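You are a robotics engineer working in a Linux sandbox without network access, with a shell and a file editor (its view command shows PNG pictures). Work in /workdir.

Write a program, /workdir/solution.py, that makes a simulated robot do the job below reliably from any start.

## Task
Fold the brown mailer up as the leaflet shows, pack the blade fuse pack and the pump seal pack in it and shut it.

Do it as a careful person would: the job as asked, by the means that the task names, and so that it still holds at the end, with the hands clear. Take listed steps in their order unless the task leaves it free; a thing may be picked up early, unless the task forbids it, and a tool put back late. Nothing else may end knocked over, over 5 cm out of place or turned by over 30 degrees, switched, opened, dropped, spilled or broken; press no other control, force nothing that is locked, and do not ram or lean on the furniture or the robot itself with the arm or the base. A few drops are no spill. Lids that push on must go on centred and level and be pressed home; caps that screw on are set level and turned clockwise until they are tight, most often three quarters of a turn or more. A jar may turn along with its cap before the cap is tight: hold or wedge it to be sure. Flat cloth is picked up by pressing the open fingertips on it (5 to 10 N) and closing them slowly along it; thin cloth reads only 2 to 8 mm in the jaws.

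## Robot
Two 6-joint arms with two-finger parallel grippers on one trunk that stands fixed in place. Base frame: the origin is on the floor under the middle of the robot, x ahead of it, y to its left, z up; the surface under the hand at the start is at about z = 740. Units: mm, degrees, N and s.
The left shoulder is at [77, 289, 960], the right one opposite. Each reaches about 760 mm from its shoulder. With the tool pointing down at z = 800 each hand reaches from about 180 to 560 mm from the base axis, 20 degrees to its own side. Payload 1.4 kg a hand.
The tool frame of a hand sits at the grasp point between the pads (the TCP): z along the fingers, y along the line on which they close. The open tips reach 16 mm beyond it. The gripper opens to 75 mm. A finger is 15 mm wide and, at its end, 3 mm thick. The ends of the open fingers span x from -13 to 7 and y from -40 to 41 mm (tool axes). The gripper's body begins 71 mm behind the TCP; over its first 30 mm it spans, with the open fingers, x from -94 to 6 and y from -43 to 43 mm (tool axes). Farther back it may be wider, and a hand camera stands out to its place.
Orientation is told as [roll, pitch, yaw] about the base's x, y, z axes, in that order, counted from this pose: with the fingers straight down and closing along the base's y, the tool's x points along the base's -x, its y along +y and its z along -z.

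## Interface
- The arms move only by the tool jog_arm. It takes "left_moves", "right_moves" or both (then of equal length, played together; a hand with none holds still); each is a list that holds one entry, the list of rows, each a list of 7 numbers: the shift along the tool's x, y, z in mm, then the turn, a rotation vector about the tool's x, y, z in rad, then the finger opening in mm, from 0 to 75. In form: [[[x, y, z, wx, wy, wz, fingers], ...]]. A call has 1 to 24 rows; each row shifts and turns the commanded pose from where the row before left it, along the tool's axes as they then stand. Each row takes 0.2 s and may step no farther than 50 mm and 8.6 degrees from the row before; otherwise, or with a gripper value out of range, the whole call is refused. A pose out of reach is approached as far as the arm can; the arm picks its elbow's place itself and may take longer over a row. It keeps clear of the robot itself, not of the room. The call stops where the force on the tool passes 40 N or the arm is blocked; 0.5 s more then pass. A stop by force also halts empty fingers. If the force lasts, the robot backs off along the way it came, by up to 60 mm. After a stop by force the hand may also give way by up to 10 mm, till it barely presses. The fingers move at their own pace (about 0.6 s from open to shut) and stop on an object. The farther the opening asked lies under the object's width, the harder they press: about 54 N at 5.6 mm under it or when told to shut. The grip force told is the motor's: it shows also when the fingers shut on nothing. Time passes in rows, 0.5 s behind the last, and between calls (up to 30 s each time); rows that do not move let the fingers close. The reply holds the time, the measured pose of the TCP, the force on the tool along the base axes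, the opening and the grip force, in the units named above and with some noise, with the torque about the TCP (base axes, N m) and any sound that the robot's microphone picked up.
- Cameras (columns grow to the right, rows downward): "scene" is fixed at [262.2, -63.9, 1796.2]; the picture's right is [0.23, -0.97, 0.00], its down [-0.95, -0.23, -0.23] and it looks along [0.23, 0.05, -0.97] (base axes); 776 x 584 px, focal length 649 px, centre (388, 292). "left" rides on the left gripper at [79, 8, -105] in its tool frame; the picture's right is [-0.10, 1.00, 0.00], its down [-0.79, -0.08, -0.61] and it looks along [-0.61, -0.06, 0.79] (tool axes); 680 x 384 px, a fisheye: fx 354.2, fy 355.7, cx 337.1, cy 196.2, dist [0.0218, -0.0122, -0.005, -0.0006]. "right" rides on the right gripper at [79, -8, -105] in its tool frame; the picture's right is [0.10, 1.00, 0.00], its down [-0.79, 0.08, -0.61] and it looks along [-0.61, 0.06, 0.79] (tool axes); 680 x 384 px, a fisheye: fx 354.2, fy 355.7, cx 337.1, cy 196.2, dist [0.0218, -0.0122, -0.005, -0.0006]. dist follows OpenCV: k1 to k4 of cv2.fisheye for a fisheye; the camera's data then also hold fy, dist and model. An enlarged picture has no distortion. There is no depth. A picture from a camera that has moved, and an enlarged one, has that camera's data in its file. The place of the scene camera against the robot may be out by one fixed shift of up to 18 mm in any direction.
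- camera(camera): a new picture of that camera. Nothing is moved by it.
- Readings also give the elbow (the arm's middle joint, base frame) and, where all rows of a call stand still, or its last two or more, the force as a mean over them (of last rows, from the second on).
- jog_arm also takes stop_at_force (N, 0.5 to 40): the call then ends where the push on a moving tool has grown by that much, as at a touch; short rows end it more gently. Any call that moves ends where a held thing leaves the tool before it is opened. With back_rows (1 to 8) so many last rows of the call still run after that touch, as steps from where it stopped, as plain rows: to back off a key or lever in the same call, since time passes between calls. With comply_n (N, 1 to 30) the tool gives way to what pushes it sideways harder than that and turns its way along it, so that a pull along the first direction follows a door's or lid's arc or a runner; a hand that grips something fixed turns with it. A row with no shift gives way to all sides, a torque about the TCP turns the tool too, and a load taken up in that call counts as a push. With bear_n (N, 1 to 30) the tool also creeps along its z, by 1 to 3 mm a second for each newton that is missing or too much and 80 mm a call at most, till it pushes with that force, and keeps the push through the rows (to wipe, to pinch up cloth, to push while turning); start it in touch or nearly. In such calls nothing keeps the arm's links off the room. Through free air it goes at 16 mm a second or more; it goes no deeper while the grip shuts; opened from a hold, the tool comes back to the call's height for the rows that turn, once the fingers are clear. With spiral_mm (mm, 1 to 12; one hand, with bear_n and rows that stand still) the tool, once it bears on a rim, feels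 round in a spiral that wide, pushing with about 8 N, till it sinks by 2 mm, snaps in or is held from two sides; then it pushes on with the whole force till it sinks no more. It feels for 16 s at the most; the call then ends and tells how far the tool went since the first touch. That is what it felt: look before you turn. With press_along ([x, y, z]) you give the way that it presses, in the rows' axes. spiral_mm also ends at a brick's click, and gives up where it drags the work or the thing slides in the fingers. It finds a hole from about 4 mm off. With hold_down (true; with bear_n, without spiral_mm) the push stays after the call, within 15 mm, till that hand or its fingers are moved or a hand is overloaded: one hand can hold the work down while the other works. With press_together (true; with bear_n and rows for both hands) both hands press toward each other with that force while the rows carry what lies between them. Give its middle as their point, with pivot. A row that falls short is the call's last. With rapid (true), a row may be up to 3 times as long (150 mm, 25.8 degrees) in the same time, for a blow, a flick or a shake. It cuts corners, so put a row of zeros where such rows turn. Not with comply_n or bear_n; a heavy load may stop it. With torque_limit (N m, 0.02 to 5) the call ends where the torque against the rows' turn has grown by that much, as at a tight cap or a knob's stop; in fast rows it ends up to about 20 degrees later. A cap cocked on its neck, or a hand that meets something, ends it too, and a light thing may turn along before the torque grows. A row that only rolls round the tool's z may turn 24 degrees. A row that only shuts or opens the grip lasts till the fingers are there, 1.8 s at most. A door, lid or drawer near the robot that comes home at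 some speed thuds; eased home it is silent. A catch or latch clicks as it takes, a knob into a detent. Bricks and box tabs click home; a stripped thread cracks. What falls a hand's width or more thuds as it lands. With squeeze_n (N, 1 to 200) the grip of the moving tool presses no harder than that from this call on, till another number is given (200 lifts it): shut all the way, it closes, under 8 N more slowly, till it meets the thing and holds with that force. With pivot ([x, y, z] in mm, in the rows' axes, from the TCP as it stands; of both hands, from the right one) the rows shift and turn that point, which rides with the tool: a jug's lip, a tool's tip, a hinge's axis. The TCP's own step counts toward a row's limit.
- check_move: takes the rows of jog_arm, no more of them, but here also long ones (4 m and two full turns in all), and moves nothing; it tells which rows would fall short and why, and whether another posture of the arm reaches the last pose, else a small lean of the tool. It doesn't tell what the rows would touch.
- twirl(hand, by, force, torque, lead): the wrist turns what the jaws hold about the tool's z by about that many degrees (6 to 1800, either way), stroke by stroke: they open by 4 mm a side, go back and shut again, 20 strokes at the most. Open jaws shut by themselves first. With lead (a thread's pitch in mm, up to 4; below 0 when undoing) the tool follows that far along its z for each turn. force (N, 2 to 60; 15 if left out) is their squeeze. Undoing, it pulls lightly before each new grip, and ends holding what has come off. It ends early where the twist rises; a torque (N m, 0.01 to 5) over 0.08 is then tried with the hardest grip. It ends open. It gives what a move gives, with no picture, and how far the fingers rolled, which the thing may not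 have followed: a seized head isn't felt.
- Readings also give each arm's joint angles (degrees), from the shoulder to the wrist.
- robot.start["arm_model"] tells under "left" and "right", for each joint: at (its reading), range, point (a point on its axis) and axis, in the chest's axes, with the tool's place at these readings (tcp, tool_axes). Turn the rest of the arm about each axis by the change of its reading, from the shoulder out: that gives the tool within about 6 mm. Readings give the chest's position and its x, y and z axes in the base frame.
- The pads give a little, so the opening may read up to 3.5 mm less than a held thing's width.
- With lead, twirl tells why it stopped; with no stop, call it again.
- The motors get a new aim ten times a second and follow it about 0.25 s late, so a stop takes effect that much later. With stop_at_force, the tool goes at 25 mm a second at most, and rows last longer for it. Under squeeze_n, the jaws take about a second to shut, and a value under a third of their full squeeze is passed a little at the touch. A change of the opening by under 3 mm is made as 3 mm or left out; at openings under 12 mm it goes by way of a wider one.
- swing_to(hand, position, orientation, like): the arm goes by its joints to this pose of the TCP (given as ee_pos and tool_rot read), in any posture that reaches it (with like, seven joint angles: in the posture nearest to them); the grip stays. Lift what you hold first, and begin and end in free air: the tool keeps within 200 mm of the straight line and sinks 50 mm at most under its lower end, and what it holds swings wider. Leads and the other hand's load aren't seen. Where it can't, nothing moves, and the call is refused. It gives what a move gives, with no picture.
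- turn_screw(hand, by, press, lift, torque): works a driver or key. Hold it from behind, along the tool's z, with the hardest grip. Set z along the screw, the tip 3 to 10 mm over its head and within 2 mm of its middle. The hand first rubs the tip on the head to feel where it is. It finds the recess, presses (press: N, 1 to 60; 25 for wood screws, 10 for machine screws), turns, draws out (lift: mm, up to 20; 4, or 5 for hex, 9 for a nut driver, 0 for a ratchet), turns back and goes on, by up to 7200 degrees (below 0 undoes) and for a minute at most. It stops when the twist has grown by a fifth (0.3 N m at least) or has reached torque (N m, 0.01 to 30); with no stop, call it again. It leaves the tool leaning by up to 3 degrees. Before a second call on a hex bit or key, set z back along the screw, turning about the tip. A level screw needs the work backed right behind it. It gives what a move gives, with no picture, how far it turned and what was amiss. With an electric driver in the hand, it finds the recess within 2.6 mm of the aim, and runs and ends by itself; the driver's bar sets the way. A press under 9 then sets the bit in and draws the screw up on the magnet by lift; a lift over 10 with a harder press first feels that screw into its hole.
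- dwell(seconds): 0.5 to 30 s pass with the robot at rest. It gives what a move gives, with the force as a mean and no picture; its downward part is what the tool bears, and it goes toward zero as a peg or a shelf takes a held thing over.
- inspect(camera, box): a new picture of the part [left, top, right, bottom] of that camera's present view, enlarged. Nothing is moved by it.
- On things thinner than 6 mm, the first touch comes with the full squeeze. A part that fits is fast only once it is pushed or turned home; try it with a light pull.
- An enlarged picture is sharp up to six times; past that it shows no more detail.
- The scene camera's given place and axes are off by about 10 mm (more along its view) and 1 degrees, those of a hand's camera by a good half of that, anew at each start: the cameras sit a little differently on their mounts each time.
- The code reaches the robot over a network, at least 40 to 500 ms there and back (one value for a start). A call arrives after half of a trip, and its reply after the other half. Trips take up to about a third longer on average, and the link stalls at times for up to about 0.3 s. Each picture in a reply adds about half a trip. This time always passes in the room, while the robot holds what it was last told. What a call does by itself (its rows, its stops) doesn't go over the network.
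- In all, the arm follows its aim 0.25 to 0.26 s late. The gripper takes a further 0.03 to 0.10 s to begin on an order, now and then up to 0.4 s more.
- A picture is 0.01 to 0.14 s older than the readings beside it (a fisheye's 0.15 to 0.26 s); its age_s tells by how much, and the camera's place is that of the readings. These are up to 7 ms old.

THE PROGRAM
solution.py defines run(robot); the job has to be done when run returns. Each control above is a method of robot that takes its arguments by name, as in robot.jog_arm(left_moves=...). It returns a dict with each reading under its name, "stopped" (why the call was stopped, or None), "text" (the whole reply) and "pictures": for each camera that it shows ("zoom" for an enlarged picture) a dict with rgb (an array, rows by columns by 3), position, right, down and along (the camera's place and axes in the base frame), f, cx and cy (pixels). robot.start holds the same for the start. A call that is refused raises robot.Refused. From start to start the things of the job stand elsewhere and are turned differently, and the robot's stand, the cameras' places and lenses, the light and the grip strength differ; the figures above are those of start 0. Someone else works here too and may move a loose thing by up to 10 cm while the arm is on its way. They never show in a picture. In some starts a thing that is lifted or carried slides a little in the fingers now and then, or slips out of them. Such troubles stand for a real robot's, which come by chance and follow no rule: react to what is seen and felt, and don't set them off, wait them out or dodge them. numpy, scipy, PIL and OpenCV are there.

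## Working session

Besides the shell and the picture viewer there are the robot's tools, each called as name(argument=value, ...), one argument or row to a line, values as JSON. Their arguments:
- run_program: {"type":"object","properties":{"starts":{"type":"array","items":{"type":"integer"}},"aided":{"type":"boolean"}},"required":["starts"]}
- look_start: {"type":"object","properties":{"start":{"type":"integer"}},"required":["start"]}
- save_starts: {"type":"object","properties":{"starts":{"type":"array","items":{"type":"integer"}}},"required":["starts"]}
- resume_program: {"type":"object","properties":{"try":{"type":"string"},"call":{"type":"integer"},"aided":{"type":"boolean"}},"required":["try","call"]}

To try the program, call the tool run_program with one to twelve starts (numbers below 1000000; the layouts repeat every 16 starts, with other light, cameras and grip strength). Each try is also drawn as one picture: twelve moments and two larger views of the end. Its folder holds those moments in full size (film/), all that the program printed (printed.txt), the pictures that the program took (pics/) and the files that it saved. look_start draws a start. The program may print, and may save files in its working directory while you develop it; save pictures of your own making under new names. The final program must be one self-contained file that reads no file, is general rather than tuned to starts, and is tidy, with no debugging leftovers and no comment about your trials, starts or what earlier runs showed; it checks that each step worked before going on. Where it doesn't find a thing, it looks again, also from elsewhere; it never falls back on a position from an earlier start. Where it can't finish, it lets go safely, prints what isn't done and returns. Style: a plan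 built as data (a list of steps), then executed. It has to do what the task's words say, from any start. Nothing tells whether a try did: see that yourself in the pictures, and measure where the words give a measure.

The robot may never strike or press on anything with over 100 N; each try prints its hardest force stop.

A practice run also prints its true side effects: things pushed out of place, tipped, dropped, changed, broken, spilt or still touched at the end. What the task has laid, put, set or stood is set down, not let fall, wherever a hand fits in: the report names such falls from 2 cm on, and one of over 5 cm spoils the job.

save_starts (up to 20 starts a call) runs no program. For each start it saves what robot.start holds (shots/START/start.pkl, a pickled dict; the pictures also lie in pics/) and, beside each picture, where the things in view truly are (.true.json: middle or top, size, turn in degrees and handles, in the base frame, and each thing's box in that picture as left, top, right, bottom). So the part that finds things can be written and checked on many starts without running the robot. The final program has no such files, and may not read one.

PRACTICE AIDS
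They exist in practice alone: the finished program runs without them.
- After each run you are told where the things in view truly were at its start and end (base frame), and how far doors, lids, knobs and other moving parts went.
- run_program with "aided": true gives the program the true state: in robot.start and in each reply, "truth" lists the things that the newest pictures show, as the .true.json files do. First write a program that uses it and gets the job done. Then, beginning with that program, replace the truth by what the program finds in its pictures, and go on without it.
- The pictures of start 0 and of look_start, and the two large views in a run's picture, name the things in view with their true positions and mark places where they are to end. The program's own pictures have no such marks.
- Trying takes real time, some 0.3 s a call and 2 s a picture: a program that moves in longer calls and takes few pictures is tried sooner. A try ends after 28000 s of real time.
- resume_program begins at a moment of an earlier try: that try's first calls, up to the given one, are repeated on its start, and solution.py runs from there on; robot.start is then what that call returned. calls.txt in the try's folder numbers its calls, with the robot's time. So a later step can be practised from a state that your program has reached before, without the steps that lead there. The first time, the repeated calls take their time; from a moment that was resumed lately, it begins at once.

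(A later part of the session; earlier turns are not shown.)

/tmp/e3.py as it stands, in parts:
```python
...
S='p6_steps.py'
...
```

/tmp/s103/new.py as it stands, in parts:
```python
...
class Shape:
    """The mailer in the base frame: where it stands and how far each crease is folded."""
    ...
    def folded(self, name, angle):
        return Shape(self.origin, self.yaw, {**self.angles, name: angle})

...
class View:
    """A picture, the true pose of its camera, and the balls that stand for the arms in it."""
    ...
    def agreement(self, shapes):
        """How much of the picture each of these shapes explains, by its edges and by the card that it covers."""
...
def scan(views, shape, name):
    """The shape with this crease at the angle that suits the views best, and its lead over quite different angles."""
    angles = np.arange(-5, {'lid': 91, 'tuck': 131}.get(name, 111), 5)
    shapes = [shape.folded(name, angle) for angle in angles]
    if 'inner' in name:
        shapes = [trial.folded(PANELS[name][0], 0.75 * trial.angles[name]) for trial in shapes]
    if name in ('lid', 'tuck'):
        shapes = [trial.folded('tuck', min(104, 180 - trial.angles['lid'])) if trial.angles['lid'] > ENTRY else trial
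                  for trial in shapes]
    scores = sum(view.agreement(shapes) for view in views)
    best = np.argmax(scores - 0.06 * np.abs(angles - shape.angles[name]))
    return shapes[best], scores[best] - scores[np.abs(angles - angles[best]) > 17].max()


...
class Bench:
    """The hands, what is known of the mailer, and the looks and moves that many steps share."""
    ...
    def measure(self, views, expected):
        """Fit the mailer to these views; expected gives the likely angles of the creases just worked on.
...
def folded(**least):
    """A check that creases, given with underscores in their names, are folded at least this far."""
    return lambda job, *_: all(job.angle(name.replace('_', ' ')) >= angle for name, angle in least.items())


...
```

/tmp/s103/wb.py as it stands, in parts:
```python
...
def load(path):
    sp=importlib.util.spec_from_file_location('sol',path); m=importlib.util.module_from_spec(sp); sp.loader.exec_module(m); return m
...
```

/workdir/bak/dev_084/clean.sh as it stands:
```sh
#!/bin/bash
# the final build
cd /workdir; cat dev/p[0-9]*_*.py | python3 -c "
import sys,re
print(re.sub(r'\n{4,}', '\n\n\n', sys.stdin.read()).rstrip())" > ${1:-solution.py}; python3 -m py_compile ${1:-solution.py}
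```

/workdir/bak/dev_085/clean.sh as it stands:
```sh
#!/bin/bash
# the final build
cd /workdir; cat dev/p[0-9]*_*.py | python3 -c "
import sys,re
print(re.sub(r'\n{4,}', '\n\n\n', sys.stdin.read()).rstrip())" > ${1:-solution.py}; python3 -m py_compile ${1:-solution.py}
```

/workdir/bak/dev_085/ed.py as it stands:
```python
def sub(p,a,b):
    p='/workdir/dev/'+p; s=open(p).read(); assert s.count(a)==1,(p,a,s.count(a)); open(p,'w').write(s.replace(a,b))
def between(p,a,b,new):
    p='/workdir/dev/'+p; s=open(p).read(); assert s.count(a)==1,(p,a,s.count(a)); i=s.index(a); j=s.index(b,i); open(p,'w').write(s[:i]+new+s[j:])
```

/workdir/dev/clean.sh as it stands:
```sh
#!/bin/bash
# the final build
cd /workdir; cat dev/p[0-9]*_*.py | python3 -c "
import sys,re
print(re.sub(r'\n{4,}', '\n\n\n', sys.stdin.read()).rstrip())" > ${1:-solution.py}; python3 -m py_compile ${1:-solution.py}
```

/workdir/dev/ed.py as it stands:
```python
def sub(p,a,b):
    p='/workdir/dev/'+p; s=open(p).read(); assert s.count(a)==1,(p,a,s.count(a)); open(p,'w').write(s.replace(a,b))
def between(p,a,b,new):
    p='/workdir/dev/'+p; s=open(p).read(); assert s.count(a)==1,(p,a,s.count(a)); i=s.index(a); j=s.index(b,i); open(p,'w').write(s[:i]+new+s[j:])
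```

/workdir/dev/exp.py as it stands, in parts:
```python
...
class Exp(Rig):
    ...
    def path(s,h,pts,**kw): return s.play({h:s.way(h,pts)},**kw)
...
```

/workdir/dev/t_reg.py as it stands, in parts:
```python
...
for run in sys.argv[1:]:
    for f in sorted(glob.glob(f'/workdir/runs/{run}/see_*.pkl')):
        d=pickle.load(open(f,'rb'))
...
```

```bash
cd /workdir; sed -n 300,400p dev/p6_steps.py; cat dev/dbg.py
```

```text
        if wall == 'back':
            way.to((220, 20, 120), (-10, 35, 0), 0, 0, NONE, FAST).to(start + (85, -5, 65), lean(-10))
            way.to(start + (32, 0, 18))
        else:
            start += (-2, 3, 7)
            way.to(start + (10, 15, 80), lean(-10), 0, 0, NONE, FAST).to(start + (5, -4, 50))
        self.run(way.to(start, pace=STEADY))
        for angle in np.linspace(0, 153, 10):
            way.arc(hinge, RIGHT, 36, [angle - 10], 1.2 * min(1, angle / 25), 0.2, GENTLE, lean, inward)
        if self.follow(way.to()):
            self.rig.wait(SET_TIME)
            for angle in (130, 110, 90, 70):
                way.arc(hinge, RIGHT, 36, [angle - 10], max(0, (angle - 90) / 60), 0, GENTLE, lean, inward)
            way.to(by=(25, 0, 15), pace=FAST)
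        else:
            way.to(way.tip(), push=NONE).to(by=(15, 0, 40), pace=STEADY)
        self.run(way.to(by=(45, 0, 55), pace=FAST))
        self.see({wall: self.angle(wall), f'{name} {wall} ear': 88})

    def straighten(self, wall):
        """Nudge a wall that has sagged outward back to upright."""
        name = OTHER[self.holder] if self.holder else 'right'
        self.hold(OTHER[name], 'side flap')
        if wall == 'back':
            with self.back_wall_at(name, 96):
                self.rig.wait(1)
        else:
            way, hinge, out = self.way(name), vec(60, -60, CARD / 2), -BACK
            start = hinge + 50 * vec(0, -cos(self.angle(wall) - 18), sin(self.angle(wall) - 18))
            self.run(way.to((180, -60, 150), (90, 25, 5), 0, 0, NONE, FAST).to(start + UP * 60).to(start, pace=STEADY))
            self.follow(way.arc(hinge, out, 50, [75], 0.4, 0, STEADY).arc(hinge, out, 50, (86, 93), 1.3, 0, STEADY))
            self.run(way.arc(hinge, out, 50, [70], 0, 0, STEADY).to(by=UP * 60, pace=FAST))
        self.see({wall: 83})

    # ---- side walls

    def is_lid_back(self, name):
        return self.stands(name) or self.lid_lean() < 3.5 and name not in self.caught

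    def push_lid_back(self, name):
        """Nudge the lid back, so that its wing is out of a side wall's way."""
        self.caught.discard(name)
        self.hold(OTHER[name], 'front wall')
        way, hinge, start = self.way(name), vec(62, 55.2, 64.4), 90 - self.lid_lean()
        way.to((170, -20, 185), (90, 35, 43), 0, 0, NONE, FAST).arc(hinge, -BACK, 88, [start - 22])
        self.run(way.arc(hinge, -BACK, 88, [start - 4], pace=STEADY))
        self.follow(way.arc(hinge, -BACK, 88, (90, 93), 0.8, 0, GENTLE), 1.0)
        self.run(way.arc(hinge, -BACK, 88, [68], 0, 0, STEADY).to((170, -20, 185), pace=FAST))
        self.see({'lid': 90 - self.angle('back')})

    def lift_side(self, name):
        """Lift a side flap off the table, so far that it stays a little raised."""
        self.hold(OTHER[name], 'front wall')
        way = self.way(name).to((235, -6, 90), (0, 8, 0), 50, -1, NONE, FAST)
        hinge, radius = self.catch(way, vec(98.3, -6, 0), vec(229.7, -6, 0), ((0, 8, 0), (0, 15, 0)), 50, -1)
        self.run(way.arc(hinge, RIGHT, radius, [3], 0.1, 3.5, 15, lambda angle: (0, 42, 0)))
        for angle, under in ((12, 0), (24, 3), (36, 8), (48, 13), (58, 16)):
            way.arc(hinge, RIGHT, radius - under, [angle], 0.85 * min(1, angle / 22), 3.5 * (1 - angle / 60), 30)
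        self.run(way)
        way.arc(hinge, RIGHT, radius - 14, (45, 33, 22), 0.2, 0, STEADY).to(by=(36, 0, -5), push=NONE)
        self.run(way.to(by=(5, 0, 70), pace=FAST))
        self.see({f'{name} outer': 24})

    def raise_side(self, way, v, forward):
        """Bring a side wall upright, with the inner finger over its inner half.
        Gives the angle at which that half then is; None if the wall has caught on something."""
        base, start = vec(98.3, v, CARD / 2), self.angle(f'{way.name} outer')
        curl = self.angle(f'{way.name} top') + self.angle(f'{way.name} inner')
        if curl < 60:
            way.to((255, v, 95), (0, 48, forward), 0, 0, NONE, FAST).to((250, v, 25)).to((235, v, 14), pace=STEADY)
            way.to((208, v, 14)).arc(base, RIGHT, 110, [20], 0.2).arc(base, RIGHT, 110, (35, 50), 0.5)
            self.run(way.to(gap=75, finger=1).to().to())
            if self.follow(way.arc(base, RIGHT, 110, (62, 76, 88), 0.8)):
                return 0
            self.caught.add(way.name)
            self.run(way.arc(base, RIGHT, 110, (55, 35), 0.2).to(by=45 * RIGHT, push=NONE))
            return None
        base += 3 * RIGHT
        foot = base + 52 * vec(cos(start - 10), 0, sin(start - 10))
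        way.to(foot + (25, 0, 65), (0, 48, forward), 75, -1, NONE, FAST).to(foot + (20, 0, 15))
        self.run(way.to(foot, pace=STEADY))
        self.follow(way.arc(base, RIGHT, 52, np.linspace(start, 90, 5), 1.5, 0, GENTLE,
                            lambda angle: (0, min(48, 115 - angle), forward)))
        self.run(way.to(lean=(0, 10, forward), gap=60))
        return 100

    def is_rolled(self, name):
        return self.stands(name) and name not in self.loose

    def stands(self, name):
        return self.angle(f'{name} outer') > 78 and self.angle(f'{name} top') + self.angle(f'{name} inner') > 150

    def roll_side(self, name):
        """Raise a side wall, roll its inner half over the ears and work its tabs into the slots."""
        v, forward = -22, 21

        def roll(rows, held):
            for angle, out, radius in rows:
                push = vec(min(-2.2 * cos(angle), -0.5), 0, -2.2 * sin(angle)) if held else -2 * UP
                tip = vec(95 - 5 * np.clip((angle - 70) / 30, 0, 1) - radius * sin(angle), v, 64 + radius * cos(angle))
                gap = (100 - tip[0]) * cos(out) + (66 - tip[2]) * sin(max(0, -out)) + max(0, (130 - angle) / 4)


# ======================= development only
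import pickle, base64, sys
np.set_printoptions(precision=1, suppress=True, linewidth=200)
TN = {'front wall': 'front', 'back wall': 'back', 'tuck flap': 'tuck', 'lid': 'lid'}
for _n in SIDE:
    TN.update({f'{_n} front ear': f'{_n} front ear', f'{_n} back ear': f'{_n} back ear', f'{_n} outer wall': f'{_n} outer',
               f'{_n} wall top': f'{_n} top', f'{_n} inner wall': f'{_n} inner', f'{_n} lid wing': f'{_n} wing'})
def short(n): return {'front': 'F', 'back': 'B', 'lid': 'lid', 'tuck': 'tk'}.get(n) or (('e' + n.split()[1][0].upper()) if 'ear' in n else n.split()[1][0]) + n[0].upper()
class Spy:
    def __init__(s, robot, n=0):
        s._r, s.n, s.start, s.Refused, s.T, s.ang, s.seen = robot, n, robot.start, robot.Refused, {}, {}, []
        s.upd(robot.start)
    def upd(s, r):
        s.time = r.get('time', getattr(s, 'time', 0))
        if r.get('truth') is not None:
            s.seen = []
            for t in r['truth']:
                s.T[t['name']] = t
                if 'now' in t and t['name'][13:] in TN: s.ang[TN[t['name'][13:]]] = t['now']; s.seen.append(TN[t['name'][13:]])
    def __getattr__(s, k):
        f = getattr(s._r, k)
        def g(**a):
            r = f(**a); s.n += 1; s.upd(r)
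            if k != 'camera' and k != 'inspect' and not globals().get('FAKE'):
                for l in r['text'].split('\n'):
                    if l and not l.startswith(('time', 'left_', 'right_', 'chest', 'left joints', 'right joints', 'stops so far')): log(f'  >>#{s.n} ' + l[:170], not re.search('held thing|click', l))
            return r
        return g
def gripper_cloud(gap):
    P = []; L = []
    for z in (16, 12, 8, 4, 0, -5, -10, -15, -21, -28, -35, -42, -50, -56):
        t = np.interp(-z, [-16, 0, 15, 28, 42, 56], [2, 5, 9, 16, 26, 26]); x0 = np.interp(-z, [-16, 25, 40, 50], [-5, -43, -62, -94])
        for x in np.linspace(x0, 6.5, int((6.5 - x0) / 7) + 2):
            for s in (-1, 1):
                for y in (0, t): P.append([x, s * (gap / 2 + y), z]); L.append('tip' if z > -1 else 'finger')
    def box(x0, x1, y0, y1, z0, z1, name):
        for x in np.linspace(x0, x1, int((x1 - x0) / 11) + 2):
            for y in np.linspace(y0, y1, int((y1 - y0) / 11) + 2):
                for z in np.linspace(z0, z1, int((z1 - z0) / 11) + 2):
                    if x in (x0, x1) or y in (y0, y1) or z in (z0, z1): P.append([x, y, z]); L.append(name)
    box(-94, 6, -43, 43, -85, -56, 'body'); box(77, 97, -12, 12, -125, -98, 'cam'); box(-15, 77, -5, 5, -127, -117, 'stalk')
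    for z in np.linspace(-200, -85, 10):
        for a in np.arange(0, 360, 24): P.append([-44 + 31 * cos(a), 31 * sin(a), z]); L.append('wrist')
    return np.array(P), np.array(L)
_CL = {}
def cloud(aim):
    g = int(round(aim.gap / 3) * 3)
    if g not in _CL: _CL[g] = gripper_cloud(g)
    return aim.tcp + _CL[g][0] @ aim.R.T, _CL[g][1]
ARMS = 42; _JOB = []
def check_aims(rig, paths):
    from scipy.spatial import cKDTree
    worst = {}
    def note(k, v, txt):
        if k not in worst or v < worst[k][0]: worst[k] = (v, txt)
    def cmd(n, a):
        q = inverse_kinematics(SIDE[n], a.tcp, a.R)[0]; p, R = forward_kinematics(SIDE[n], q + levers(SIDE[n], q, a.point) @ a.push / STIFFNESS)[:2]
        return Aim(p + R @ vec(1, 0, 16), R, a.gap)
    for k in range(max(map(len, paths.values()))):
        A = {n: (paths[n][min(k, len(paths[n]) - 1)] if n in paths else rig.hands[n].aim) for n in SIDE}
        for tag, B in (('', A), ('cmd', {n: cmd(n, a) for n, a in A.items()})):
            C = {n: cloud(a) for n, a in B.items()}
            for n in paths:
                a = B[n]; q, m = inverse_kinematics(SIDE[n], a.tcp, a.R); P, L = C[n]
                if m < 3 or not 12 < q[4] < 165: note(n + ' ik', m, f'{tag} wp{k} q={q}')
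                h = np.maximum(P[:, 0] - 163, P[:, 2] - 865); i = h.argmin()
                if h[i] < 6: note(n + ' chest', h[i], f'{tag} wp{k} {L[i]}')
                h = np.where(L == 'tip', 99, P[:, 2] - TABLE - (L != 'finger') * 4); i = h.argmin()
                if h[i] < 1 and not tag: note(n + ' table', h[i], f'wp{k} {L[i]}')
            d, j = cKDTree(C['left'][0]).query(C['right'][0]); d = d - 22 * (np.isin(C['right'][1], ('cam', 'stalk')) | np.isin(C['left'][1][j], ('cam', 'stalk'))); i = d.argmin()
            if d[i] < 14: note('hands', d[i], f"{tag} wp{k} R {C['right'][1][i]} L {C['left'][1][j[i]]}")
            if not tag and _JOB and globals().get('FAKE'):
                for n in paths:
                    a = B[n]; ax, at = forward_kinematics(SIDE[n], inverse_kinematics(SIDE[n], a.tcp, a.R)[0])[2:]; o = -SIDE[n] * ax[4]; e1 = ax[3]; e2 = np.cross(o, e1)
                    mot = np.array([at[4] + o * d + r * (cos(t) * e1 + sin(t) * e2) for d in (35, 55, 78, 100) for t in range(0, 360, 20) for r in (16, 33)])
                    keep = ~np.isin(C[n][1], ('tip', 'finger')); P = np.r_[C[n][0][keep], mot]; L = np.r_[C[n][1][keep], ['motor'] * len(mot)]; sh = _JOB[0].shape
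                    for j, name in enumerate(NAMES):
                        Q = (P - sh.t[j]) @ sh.R[j]; near = np.flatnonzero(np.abs(Q[:, 2] - 1.35) < 14)
                        for i in near:
                            e = max(0, -cv2.pointPolygonTest(np.float32(PANELS[name][3]), (float(Q[i, 0]), float(Q[i, 1])), True)); d = np.hypot(e, Q[i, 2] - 1.35) - 1.35
                            if d < 10: note(f'{n} {L[i]} vs {name}', d, f'wp{k}')
                    if mot[:, 2].min() < TABLE + 25: note(n + ' motor table', mot[:, 2].min() - TABLE, f'wp{k}')
            K = {}
            for n, a in B.items():
                ax, at = forward_kinematics(SIDE[n], inverse_kinematics(SIDE[n], a.tcp, a.R)[0])[2:]; o = -SIDE[n] * ax[4]
                K[n] = np.r_[np.linspace(at[2], at[3], 14), np.linspace(at[3], at[4], 4), np.linspace(at[4], at[4] + 80 * o, 5), np.linspace(at[3], at[4] + 80 * o, 5)]
            d = min(cKDTree(K['left']).query(K['right'])[0].min() - 76, *(cKDTree(K[n]).query(C[OTHER[n]][0])[0].min() - 38 for n in SIDE))
            if d < ARMS: note('arms', d, f'{tag} wp{k}')
    for k, (v, txt) in worst.items(): log(f'  !! {sys._getframe(4).f_code.co_name}:{sys._getframe(4).f_lineno} {k} {v:.0f} {txt}', globals().get('FAKE'))
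_move = Rig.move
def _checked(s, paths, **o):
    check_aims(s, paths); return _move(s, paths, **o)
Rig.move = _checked

HOLDS['floor'] = ((25, 6, 0), (90, 35, 12), 28, 105)
def save(J, k):
    S = J.rig.robot; d = {a: v for a, v in J.__dict__.items() if a != 'rig'}; d['shape'] = (J.shape.origin, J.shape.yaw, J.shape.angles)
    pickle.dump(dict(job=d, n=S.n, T=S.T, ang=S.ang, k=k, scene0={**S.start['pictures']['scene'], 'rgb': S.start['pictures']['scene']['rgb'].shape},
                     hands={n: {**h.__dict__, 'aim': h.aim.__dict__} for n, h in J.rig.hands.items()}), open(f'ck_{k:02d}.pkl', 'wb'))
def restore(robot):
    d = pickle.loads(base64.b64decode(STATE)); J = Job.__new__(Job); J.__dict__.update(d['job']); J.shape = Shape(*J.shape)
    J.rig = Rig.__new__(Rig); J.rig.clicks = 0; J.__dict__.setdefault('locked', set()); J.__dict__.setdefault('loose', set()); J.__dict__.setdefault('caught', set()); S = J.rig.robot = Spy(robot, d['n']); J.rig.hands = {}
    S.T = {**d['T'], **S.T}; S.ang = {**d['ang'], **S.ang}; S.start = {'pictures': {'scene': {**d['scene0'], 'rgb': np.zeros(d['scene0']['rgb'], 'u1')}}}
    for n, v in d['hands'].items():
        h = J.rig.hands[n] = Hand.__new__(Hand); h.__dict__.update(v); h.aim = Aim(**v['aim'])
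    return J, FIRST or d['k']
_FIT = []; _LAST = {}
_view = Bench.view
def view(J, camera, enlarged=False):
    v = _view(J, camera, enlarged); v.cam, v.seen = camera, set(J.rig.robot.seen); return v
Bench.view = view
_support = View.support
def support(v, shape):
    r = _support(v, shape); _FIT.append(r); return r
View.support = support
def pack_view(c, v): return dict(cam=c, png=cv2.imencode('.png', v.picture['rgb'])[1], meta={k: x for k, x in v.picture.items() if k != 'rgb'}, place=v.place, axes=v.axes, balls=v.balls)
_measure = Bench.measure
def measure(J, views, expected):
    if globals().get('FAKE'):
        J.shape = Shape(J.shape.origin, J.shape.yaw, {**J.shape.angles, **expected}); return 99
    S = J.rig.robot; b = J.shape; lead = _measure(J, views, expected); ok = lead is not None; s = J.shape; m = S.T.get('brown mailer')
    fd = np.sum(_FIT[-len(views):], 0); del _FIT[:]; _SEEN = set().union(*[v.seen for v in views])
    pickle.dump(dict(views=[pack_view(v.cam, v) for v in views], before=(b.origin, b.yaw, b.angles), after=(s.origin, s.yaw, s.angles), expected=expected, ok=ok, lead=lead, locked=set(J.locked), ang=dict(S.ang), seen=set(_SEEN), T=dict(S.T)), open(f'see_{S.n:04d}.pkl', 'wb'))
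    out = ''
    for n in NAMES[1:]:
        t = S.ang.get(n) if n in _SEEN else None; a = s.angles[n]
        if n in expected or abs(a - _LAST.get(n, 0)) > 4 or t is not None and abs(t - a) > 5: out += f' {short(n)}={a:.0f}' + (f'({t:.0f})' if t is not None and abs(t - a) > 2 else ''); _LAST[n] = a
    line = f"{'' if ok else 'BAD '}{s.origin[0]:.0f},{s.origin[1]:.0f},{s.yaw:.0f}" + (f" d{s.origin[0] - m['centre'][0]:.0f},{s.origin[1] - m['centre'][1]:.0f},{s.yaw - m['yaw']:.0f}" + (f" tilt{m['tilt']}" if m['tilt'] else '') if m else '') + f' q{fd[0]}/{fd[1]} v{len(views)}' + (f' L{lead:.0f}' if ok and lead < 99 else '') + out
    log(f'   #{S.n} {line}', not ok); _ROW.append(out.strip()); return lead
Bench.measure = measure
_ROW = []
def log(line, loud=False):
    open('log.txt', 'a').write(line + '\n')
    if loud or LOUD: print(line)
_calibrate = calibrate
def calibrate(hands, views, *a):
    r = _calibrate(hands, views, *a); log(f'   cal {[len(v) for v in views.values()]} {r[2]:.2f}'); return r
_run = Bench.run
def traced(J, paths, **o):
    r = _checked(J, paths, **o); f = sys._getframe(1)
    while f.f_code.co_name in ('run', 'follow', 'carry'): f = f.f_back
    job = f.f_locals.get('self'); S = J.robot; out = ''
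    if isinstance(job, Bench):
        for n in paths:
            w = job.way(n); out += f' {n[0]}{w.tip().round()} e{(w.tip() - w.local(w.hand.aim)).round()} p{w.flip * (w.M.T @ w.hand.aim.push)} g{w.hand.width:.0f}'.replace('. ', ' ').replace('.]', ']').replace('  ', ' ').replace('[ ', '[')
    ch = ' '.join(f'{short(n)}={a:.0f}' for n, a in S.ang.items() if abs(a - _TR.get(n, 0)) > 1.5); _TR.update({n: a for n, a in S.ang.items() if abs(a - _TR.get(n, 0)) > 1.5}); m = S.T.get('brown mailer')
    open('log.txt', 'a').write(f"      .{S.n} {f.f_code.co_name}{'' if r else ' STOP'}{out} | {ch} | {'%.0f %.0f %.0f' % (*m['centre'][:2], m['yaw']) if m else ''}{' tilt%s' % m['tilt'] if m and m['tilt'] else ''}\n"); return r
_TR = {}
Rig.move = traced
class Enough(Exception): pass
LAYOUTS = [(402,-40),(437,-188),(451,-157),(467,-24),(360,-90),(414,-7),(321,-76),(473,-67),(468,72),(486,45),(333,-35),(297,18),(423,-52),(287,-42),(311,-129),(413,-31)]
FAULTS = {}; _FAULT = set()
_grip0 = Rig.grip
def _grip(s, name, opening, squeeze=200):
    r = _grip0(s, name, opening, squeeze)
    if sys._getframe(1).f_code.co_name == 'roll_side' and f'clamp {name}' in _FAULT:
        s.clicks = int(opening == 0)
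        if opening: _FAULT.discard(f'clamp {name}'); log('   FAULT clamp skipped', True)
    return r
if not globals().get('FAKE'): Rig.grip = _grip
def run(robot):
    J, first = restore(robot) if STATE and robot.start['time'] > 5 else (Job(Spy(robot)), 0); S = J.rig.robot; summary = []; _JOB.append(J); plan = []; saved = set(); count = {}
    if not first and 'brown mailer' in S.T: _FAULT.update(FAULTS.get(int(np.argmin(np.linalg.norm(np.array(LAYOUTS) - S.T['brown mailer']['centre'][:2], axis=1))), ()))
    _FAULT.update(globals().get('FAULT', ()))
    def wrap(k, step):
        def act(J, *a):
            count[k] = count.get(k, 0) + 1
            if k >= LAST: save(J, k); raise Enough
            if k not in saved: save(J, k); saved.add(k)
            summary.append(k); log(f'{k} {step.what} call {S.n} t={S.time:.0f}'); del _ROW[:]; J.count = count[k]
            return step.action(J, *a)
        def done(J, *a):
            return True if k < first and not summary else step.done(J, *a)
        return step._replace(action=act, done=done)
    try:
        undone = execute(J, [wrap(k, s) for k, s in enumerate(PLAN)])
        if undone: log(f'FAILED {len(PLAN) - len(undone)} {undone[0].what} call {S.n} | {_ROW[-4:]}', True)
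        else: J.finish()
    except Enough: undone = 1
    print('steps', *summary, '' if undone else 'DONE', f't={S.time:.0f}')
```

```bash
cd /workdir; cat /tmp/s103/ovl.py; ls runs | tail -15; ls runs/091_start348 | head -60; grep -v '^      \.\|!!' runs/091_start348/log.txt | tail -40
```

```text
import sys,pickle,numpy as np,cv2,importlib.util
sp=importlib.util.spec_from_file_location('sol','/tmp/s103/new.py'); S=importlib.util.module_from_spec(sp); sp.loader.exec_module(S)
d=pickle.load(open(sys.argv[1],'rb')); sh=S.Shape(*d['after']); ims=[]
V=[S.View({**v['meta'],'rgb':cv2.imdecode(v['png'],1)},v['place'],v['axes'],v['balls']) for v in d['views']]
for v in V:
    im=cv2.resize(v.picture['rgb'],None,fx=2,fy=2,interpolation=cv2.INTER_CUBIC)
    m,_,o,st=v.edges(sh,3); px=S.project(v.picture,(sh.points[m]-v.place)@v.axes)*2+0.5
    for p,oo,s in zip(px,o,st.max(1)): cv2.circle(im,(int(p[0]),int(p[1])),2,((0,255,0) if oo else (0,255,255)) if s>0.5 else (255,0,0),-1)
    c=px.mean(0).astype(int); y=max(0,c[1]-300); x=max(0,c[0]-340); t=np.zeros((600,680,3),'u1'); q=im[y:y+600,x:x+680]; t[:q.shape[0],:q.shape[1]]=q; ims.append(t)
cv2.imwrite('/tmp/m.png',np.hstack(ims)[...,::-1])
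print({k:round(v) for k,v in sh.angles.items()}); print({k:round(v) for k,v in d['ang'].items()})
087_start39
087_start55
087_start7
091_start103
091_start203
091_start300
091_start303
091_start306
091_start313
091_start323
091_start333
091_start337
091_start344
091_start346
091_start348
calls.txt
ck_00.pkl
ck_01.pkl
ck_03.pkl
ck_04.pkl
ck_06.pkl
ck_07.pkl
ck_08.pkl
ck_09.pkl
ck_10.pkl
ck_11.pkl
ck_12.pkl
ck_13.pkl
ck_14.pkl
ck_15.pkl
ck_16.pkl
ck_18.pkl
ck_19.pkl
ck_20.pkl
ck_22.pkl
ck_23.pkl
ck_24.pkl
ck_25.pkl
ck_26.pkl
ck_27.pkl
ck_28.pkl
ck_29.pkl
ck_30.pkl
ck_31.pkl
ck_32.pkl
ck_33.pkl
film
film.png
log.txt
pics
printed.txt
see_0046.pkl
see_0079.pkl
see_0089.pkl
see_0099.pkl
see_0145.pkl
see_0149.pkl
see_0184.pkl
see_0188.pkl
see_0206.pkl
see_0213.pkl
see_0230.pkl
see_0241.pkl
see_0258.pkl
see_0266.pkl
see_0271.pkl
see_0275.pkl
see_0292.pkl
see_0303.pkl
see_0320.pkl
see_0328.pkl
see_0333.pkl
see_0338.pkl
see_0358.pkl
see_0395.pkl
   #407 367,12,-91 d3,-1,0 q189/194 v2
   #427 367,11,-91 d3,-2,0 q188/195 v2 L55 oL=22
23 roll the left side wall in call 427 t=804
  >>#452 heard: click, click
   #459 373,-17,-88 d4,-2,-0 q360/373 v3 L23 B=88 eFL=83(90) oL=87(90) tL=75(86) iL=101
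24 lock the left side wall call 459 t=848
   #466 372,-17,-88 d3,-2,-0 q419/435 v3 eFL=90 oL=90 tL=90 iL=90
25 pack the blade fuse pack call 469 t=862
   #484 372,-17,-88 d3,-2,-0 q273/277 v2
   #494 372,-18,-88 d3,-3,-0 q404/417 v3
26 pack the pump seal pack call 498 t=894
   #519 372,-18,-88 d3,-3,-0 q381/389 v3
26 pack the pump seal pack call 522 t=921
   #537 372,-18,-88 d3,-3,-0 q170/177 v2
   #547 372,-17,-88 d3,-2,-0 q380/391 v3
27 crease the left wing call 548 t=953
   #553 372,-18,-88 d4,-3,-0 q160/165 v2
   #563 372,-17,-88 d4,-2,-0 q191/202 v2 L28 wL=56
28 fold the left wing call 563 t=985
   #577 372,-17,-88 d3,-2,-0 q180/184 v2 L21 wL=90(95)
29 crease the right wing call 577 t=1025
   #584 372,-17,-88 d4,-2,-0 q407/415 v3
   #589 372,-16,-88 d3,-1,0 q231/236 v2
   #599 372,-17,-88 d3,-2,0 q201/205 v2 L21 wR=57
30 fold the right wing call 599 t=1067
   #613 372,-18,-88 d3,-2,0 q189/193 v2 L18 tk=-1 wL=89(95) wR=94
31 fold the tuck flap call 613 t=1106
   #633 373,-18,-88 d4,-2,0 q456/466 v3 L84 lid=5 tk=73
32 tilt the lid call 633 t=1141
   #644 373,-18,-88 d4,-2,0 q428/435 v3 L74 lid=21(19) tk=72
33 shut the lid call 644 t=1159
   #653 373,-18,-88 d4,-2,0 q126/130 v2 L19 lid=49(46) tk=110(115)
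   #668 368,-19,-90 d2,-2,-1 q304/315 v3 lid=84(91) tk=89
33 shut the lid call 668 t=1208
   #679 368,-19,-90 d2,-2,-1 q346/353 v3 lid=85(91) tk=89
33 shut the lid call 679 t=1243
   #690 368,-20,-90 d2,-3,-1 q319/329 v3 lid=84(91) tk=89
33 shut the lid call 690 t=1277
   #701 368,-20,-90 d2,-2,-1 q322/327 v3 lid=85(92) tk=88
FAILED 33 shut the lid call 701 | ['lid=85(92) tk=88']
```

```bash
cd /workdir; dev/clean.sh /tmp/s103/new.py; cat > /tmp/s103/lidscan.py <<'EOF'
import sys,pickle,numpy as np,cv2,importlib.util,glob
sp=importlib.util.spec_from_file_location('sol','/tmp/s103/new.py'); S=importlib.util.module_from_spec(sp); sp.loader.exec_module(S)
np.set_printoptions(precision=1,suppress=True,linewidth=200)
for f in sys.argv[1:]:
    d=pickle.load(open(f,'rb')); sh=S.Shape(*d['after'])
    V=[S.View({**v['meta'],'rgb':cv2.imdecode(v['png'],1)},v['place'],v['axes'],v['balls']) for v in d['views']]
    A=np.arange(70,99,2.5)
    shapes=[sh.folded('lid',a).folded('tuck',min(104,180-a)) for a in A]
    print(f, 'lid',round(sh.angles['lid'],1),'true',d['ang'].get('lid'),'back',round(sh.angles['back'],1),d['ang'].get('back'), {k:round(v) for k,v in sh.angles.items() if 'wing' in k})
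    print('  ',A)
    for v,x in zip(V,d['views']):
        s=v.agreement(shapes); print('  ',x['cam'],s-s.max())
EOF
python3 /tmp/s103/lidscan.py runs/091_start348/see_0668.pkl runs/091_start348/see_0701.pkl $(for r in runs/091_start3{00,03,06,46}; do ls $r/see_*.pkl | tail -1; done)
```

```text
runs/091_start348/see_0668.pkl lid 84.2 true 91.2 back 90.0 91.2 {'left wing': 90, 'right wing': 95}
   [70.  72.5 75.  77.5 80.  82.5 85.  87.5 90.  92.5 95.  97.5]
   scene [-54.7 -52.9 -48.4 -44.6 -36.6 -30.9 -25.4 -24.2 -31.6  -4.4   0.  -21.1]
   left [-114.4 -109.9 -105.4 -101.3  -90.7  -78.7  -55.5  -46.9  -28.7   -3.7    0.   -19.4]
   right [-113.8 -108.7 -106.6 -103.1  -95.2  -81.8  -68.   -37.4  -29.9   -8.7    0.   -14.9]
runs/091_start348/see_0701.pkl lid 84.7 true 91.5 back 90.0 90.9 {'left wing': 90, 'right wing': 95}
   [70.  72.5 75.  77.5 80.  82.5 85.  87.5 90.  92.5 95.  97.5]
   scene [-60.5 -58.4 -54.1 -49.8 -41.4 -33.8 -27.4 -25.7 -35.7  -3.1   0.  -19. ]
   left [-115.  -109.9 -106.3 -101.9  -89.5  -78.5  -52.9  -46.2  -24.8   -3.4    0.   -18.9]
   right [-109.1 -103.6 -101.4  -96.7  -90.1  -76.9  -64.2  -33.8  -25.7    0.    -6.9   -8.6]
runs/091_start300/see_0663.pkl lid 92.3 true 91.2 back 90.0 91.2 {'left wing': 98, 'right wing': 95}
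   [70.  72.5 75.  77.5 80.  82.5 85.  87.5 90.  92.5 95.  97.5]
   scene [-14.5 -12.7 -17.9 -16.6 -18.3 -14.8 -11.9 -13.1 -13.5  -2.3  -0.5   0. ]
   left [-103.2  -99.2  -96.2  -90.9  -84.3  -72.3  -60.1  -47.4  -24.4   -6.6    0.    -5. ]
   right [-107.6 -101.6  -97.8  -94.6  -88.9  -77.4  -60.8  -49.8  -26.2   -7.7    0.    -4. ]
runs/091_start303/see_0654.pkl lid 92.5 true 91.5 back 90.0 90.9 {'left wing': 96, 'right wing': 96}
   [70.  72.5 75.  77.5 80.  82.5 85.  87.5 90.  92.5 95.  97.5]
   scene [-85.7 -79.9 -56.1 -61.1 -52.9 -16.3 -13.5  -7.2  -2.3   0.  -10.8  -0.5]
   left [-106.7 -103.   -99.3  -95.3  -91.4  -80.8  -66.3  -53.8  -25.5   -4.7    0.    -1.3]
   right [-106.7 -103.6  -99.9  -94.7  -85.9  -69.1  -54.5  -33.7  -24.8   -8.7   -2.     0. ]
runs/091_start306/see_0637.pkl lid 91.9 true 91.3 back 90.0 91.1 {'left wing': 95, 'right wing': 94}
   [70.  72.5 75.  77.5 80.  82.5 85.  87.5 90.  92.5 95.  97.5]
   scene [-37.4 -19.8 -20.6 -22.4 -19.6 -21.8 -13.4 -10.   -3.2  -8.6  -0.7   0. ]
   left [-112.5 -108.6 -104.3  -99.4  -92.2  -80.   -63.4  -52.2  -30.5    0.   -10.1  -15.9]
   right [-99.4 -94.8 -91.6 -87.9 -80.2 -69.3 -51.6 -44.9 -24.6  -4.7   0.  -10.1]
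runs/091_start346/see_0656.pkl lid 91.8 true 91.2 back 90.0 91.2 {'left wing': 94, 'right wing': 96}
   [70.  72.5 75.  77.5 80.  82.5 85.  87.5 90.  92.5 95.  97.5]
   scene [-4.3 -3.  -2.7 -2.3 -0.6 -0.5 -0.9 -0.9  0.  -5.9 -5.  -4.5]
   left [-112.9 -109.7 -106.6 -101.   -93.9  -80.8  -64.1  -44.7  -31.     0.    -8.8  -14.2]
   right [-111.4 -107.1 -104.3 -100.   -90.1  -74.4  -61.1  -40.4  -32.8  -13.9    0.   -13. ]
```

```bash
cd /workdir; cat > /tmp/s103/lidtrace.py <<'EOF'
import sys,pickle,numpy as np,cv2,importlib.util,glob
sp=importlib.util.spec_from_file_location('sol','/tmp/s103/new.py'); S=importlib.util.module_from_spec(sp); sp.loader.exec_module(S)
np.set_printoptions(precision=1,suppress=True,linewidth=200)
def wrap(name):
    f=getattr(S,name)
    def g(*a,**k):
        r=f(*a,**k); s=r[0] if isinstance(r,tuple) else r
        if V_: print('   ',name,a[2] if name=='scan' else '',s.origin.round(1),round(s.yaw,1),{k:round(float(s.angles[k]),1) for k in ('lid','tuck','left wing','right wing','back')})
        return r
    setattr(S,name,g)
V_=len(sys.argv)<5
for n in ('refine','scan'): wrap(n)
for f in sys.argv[1:]:
    d=pickle.load(open(f,'rb'))
    V=[S.View({**v['meta'],'rgb':cv2.imdecode(v['png'],1)},v['place'],v['axes'],v['balls']) for v in d['views']]
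    B=S.Bench.__new__(S.Bench); B.shape=S.Shape(*d['before']); B.locked=d['locked']; B.view=lambda *a: V[0]
    lead=B.measure(V,d['expected'])
    print(f,d['expected'],'lead',lead and round(lead),'lid',round(B.shape.angles['lid'],1),'true',d['ang'].get('lid'))
EOF
python3 /tmp/s103/lidtrace.py runs/091_start348/see_0668.pkl runs/091_start300/see_0663.pkl
```

```text
    refine  [368.1 -19.3 740. ] -89.7 {'lid': 84.9, 'tuck': 88.5, 'left wing': 90.3, 'right wing': 94.6, 'back': 90.0}
    refine  [368.1 -19.3 740. ] -89.6 {'lid': 84.7, 'tuck': 88.5, 'left wing': 90.3, 'right wing': 94.6, 'back': 90.0}
    scan lid [368.1 -19.3 740. ] -89.6 {'lid': 90.0, 'tuck': 90.0, 'left wing': 90.3, 'right wing': 94.6, 'back': 90.0}
    scan tuck [368.1 -19.3 740. ] -89.6 {'lid': 90.0, 'tuck': 90.0, 'left wing': 90.3, 'right wing': 94.6, 'back': 90.0}
    refine  [367.9 -19.4 740. ] -89.6 {'lid': 84.2, 'tuck': 89.0, 'left wing': 90.3, 'right wing': 94.6, 'back': 90.0}
runs/091_start348/see_0668.pkl {'lid': 90, 'tuck': 68} lead 188 lid 84.2 true 91.2
    refine  [367.3 -14.7 740. ] -90.3 {'lid': 86.7, 'tuck': 88.1, 'left wing': 97.8, 'right wing': 94.7, 'back': 90.0}
    refine  [367.3 -14.8 740. ] -90.4 {'lid': 86.8, 'tuck': 87.8, 'left wing': 97.8, 'right wing': 94.7, 'back': 90.0}
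    scan lid [367.3 -14.8 740. ] -90.4 {'lid': 90.0, 'tuck': 90.0, 'left wing': 97.8, 'right wing': 94.7, 'back': 90.0}
    scan tuck [367.3 -14.8 740. ] -90.4 {'lid': 90.0, 'tuck': 90.0, 'left wing': 97.8, 'right wing': 94.7, 'back': 90.0}
    refine  [368.7 -14.9 740. ] -90.5 {'lid': 92.3, 'tuck': 90.0, 'left wing': 97.8, 'right wing': 94.7, 'back': 90.0}
runs/091_start300/see_0663.pkl {'lid': 90, 'tuck': 68} lead 147 lid 92.3 true 91.2
```

```bash
cd /workdir; python3 - <<'EOF'
import sys; sys.path.insert(0,'dev')
from ed import *
sub('dev/p4b_see.py',"{'lid': 91, 'tuck': 131}","{'lid': 96, 'tuck': 131}")
EOF
dev/clean.sh /tmp/s103/new.py
python3 - <<'EOF' > /tmp/s103/finals.txt
import glob,pickle
for r in sorted(glob.glob('/workdir/runs/0[89]*')):
    for f in sorted(glob.glob(r+'/see_*.pkl'))[-5:]:
        d=pickle.load(open(f,'rb'))
        if d['expected'].get('lid')==90 and 'locked' in d: print(f)
EOF
wc -l /tmp/s103/finals.txt; nproc; cat /tmp/s103/finals.txt | OMP_NUM_THREADS=1 xargs -n 8 -P 8 python3 /tmp/s103/lidtrace.py | grep -v '^   ' | awk '{print $1,$(NF-4),$(NF-2),$NF}' | sed 's#/workdir/runs/##' | sort | column -c 200
```

```text
43 /tmp/s103/finals.txt
2Traceback (most recent call last):
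  File "<stdin>", line 3, in <module>
  File "/workdir/dev/ed.py", line 2, in sub
    p='/workdir/dev/'+p; s=open(p).read(); assert s.count(a)==1,(p,a,s.count(a)); open(p,'w').write(s.replace(a,b))
                           ~~~~^^^
FileNotFoundError: [Errno 2] No such file or directory: '/workdir/dev/dev/p4b_see.py'
bash: column: command not found
```

```bash
cd /workdir; python3 - <<'EOF'
import sys; sys.path.insert(0,'dev')
from ed import *
sub('p4b_see.py',"{'lid': 91, 'tuck': 131}","{'lid': 96, 'tuck': 131}")
EOF
dev/clean.sh /tmp/s103/new.py
time (cat /tmp/s103/finals.txt | OMP_NUM_THREADS=1 xargs -n 22 -P 2 python3 /tmp/s103/lidtrace.py | grep -v '^   ' | awk '{print $1,$(NF-4),$(NF-2),$NF}' | sed 's#/workdir/runs/##' | sort | paste - - - )
```

```text
082_start2/see_0609.pkl 204 92.1 91.4	083_start16/see_0763.pkl 195 92.0 91.3	083_start17/see_0628.pkl 258 92.1 91.4
083_start18/see_0619.pkl 252 92.2 91.2	083_start20/see_0644.pkl 270 92.4 91.2	083_start25/see_0708.pkl 232 92.1 91.2
083_start28/see_0621.pkl 204 92.2 91.5	084_start19/see_0629.pkl 246 91.8 91.2	084_start22/see_0634.pkl 267 92.0 91.3
084_start26/see_0643.pkl 272 92.2 91.2	084_start31/see_0637.pkl 255 92.9 91.2	084_start32/see_0628.pkl 246 94.5 91.5
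084_start36/see_0658.pkl 266 92.5 91.2	084_start37/see_0676.pkl 197 92.4 91.2	084_start40/see_0672.pkl 213 92.9 91.2
084_start43/see_0650.pkl 291 93.2 91.2	084_start45/see_0636.pkl 253 92.5 91.2	084_start46/see_0646.pkl 264 92.4 91.2
087_start200/see_0682.pkl 258 92.6 91.2	087_start201/see_0741.pkl 241 92.0 91.2	087_start205/see_0664.pkl 228 92.3 91.2
087_start206/see_0640.pkl 267 91.9 91.2	087_start212/see_0654.pkl 235 92.3 91.2	087_start215/see_0642.pkl 214 92.5 91.2
087_start23/see_0659.pkl 222 92.6 91.2	087_start27/see_0666.pkl 252 92.1 91.2	087_start39/see_0649.pkl 223 92.3 91.2
087_start55/see_0641.pkl 247 92.2 91.4	087_start7/see_0646.pkl 207 92.5 91.3	091_start103/see_0648.pkl 202 92.7 91.2
091_start203/see_0647.pkl 252 92.8 91.2	091_start300/see_0663.pkl 211 92.4 91.2	091_start303/see_0654.pkl 259 92.5 91.5
091_start306/see_0637.pkl 209 92.0 91.3	091_start323/see_0713.pkl 196 92.6 91.3	091_start333/see_0661.pkl 253 92.0 91.2
091_start337/see_0633.pkl 244 90.9 91.2	091_start344/see_0689.pkl 243 93.5 91.2	091_start346/see_0656.pkl 202 91.7 91.2
091_start348/see_0668.pkl 260 91.6 91.2	091_start348/see_0679.pkl 253 91.6 91.2	091_start348/see_0690.pkl 253 91.6 91.4
091_start348/see_0701.pkl 254 91.7 91.5		
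real	0m28.730s
user	0m52.223s
sys	0m0.273s
```

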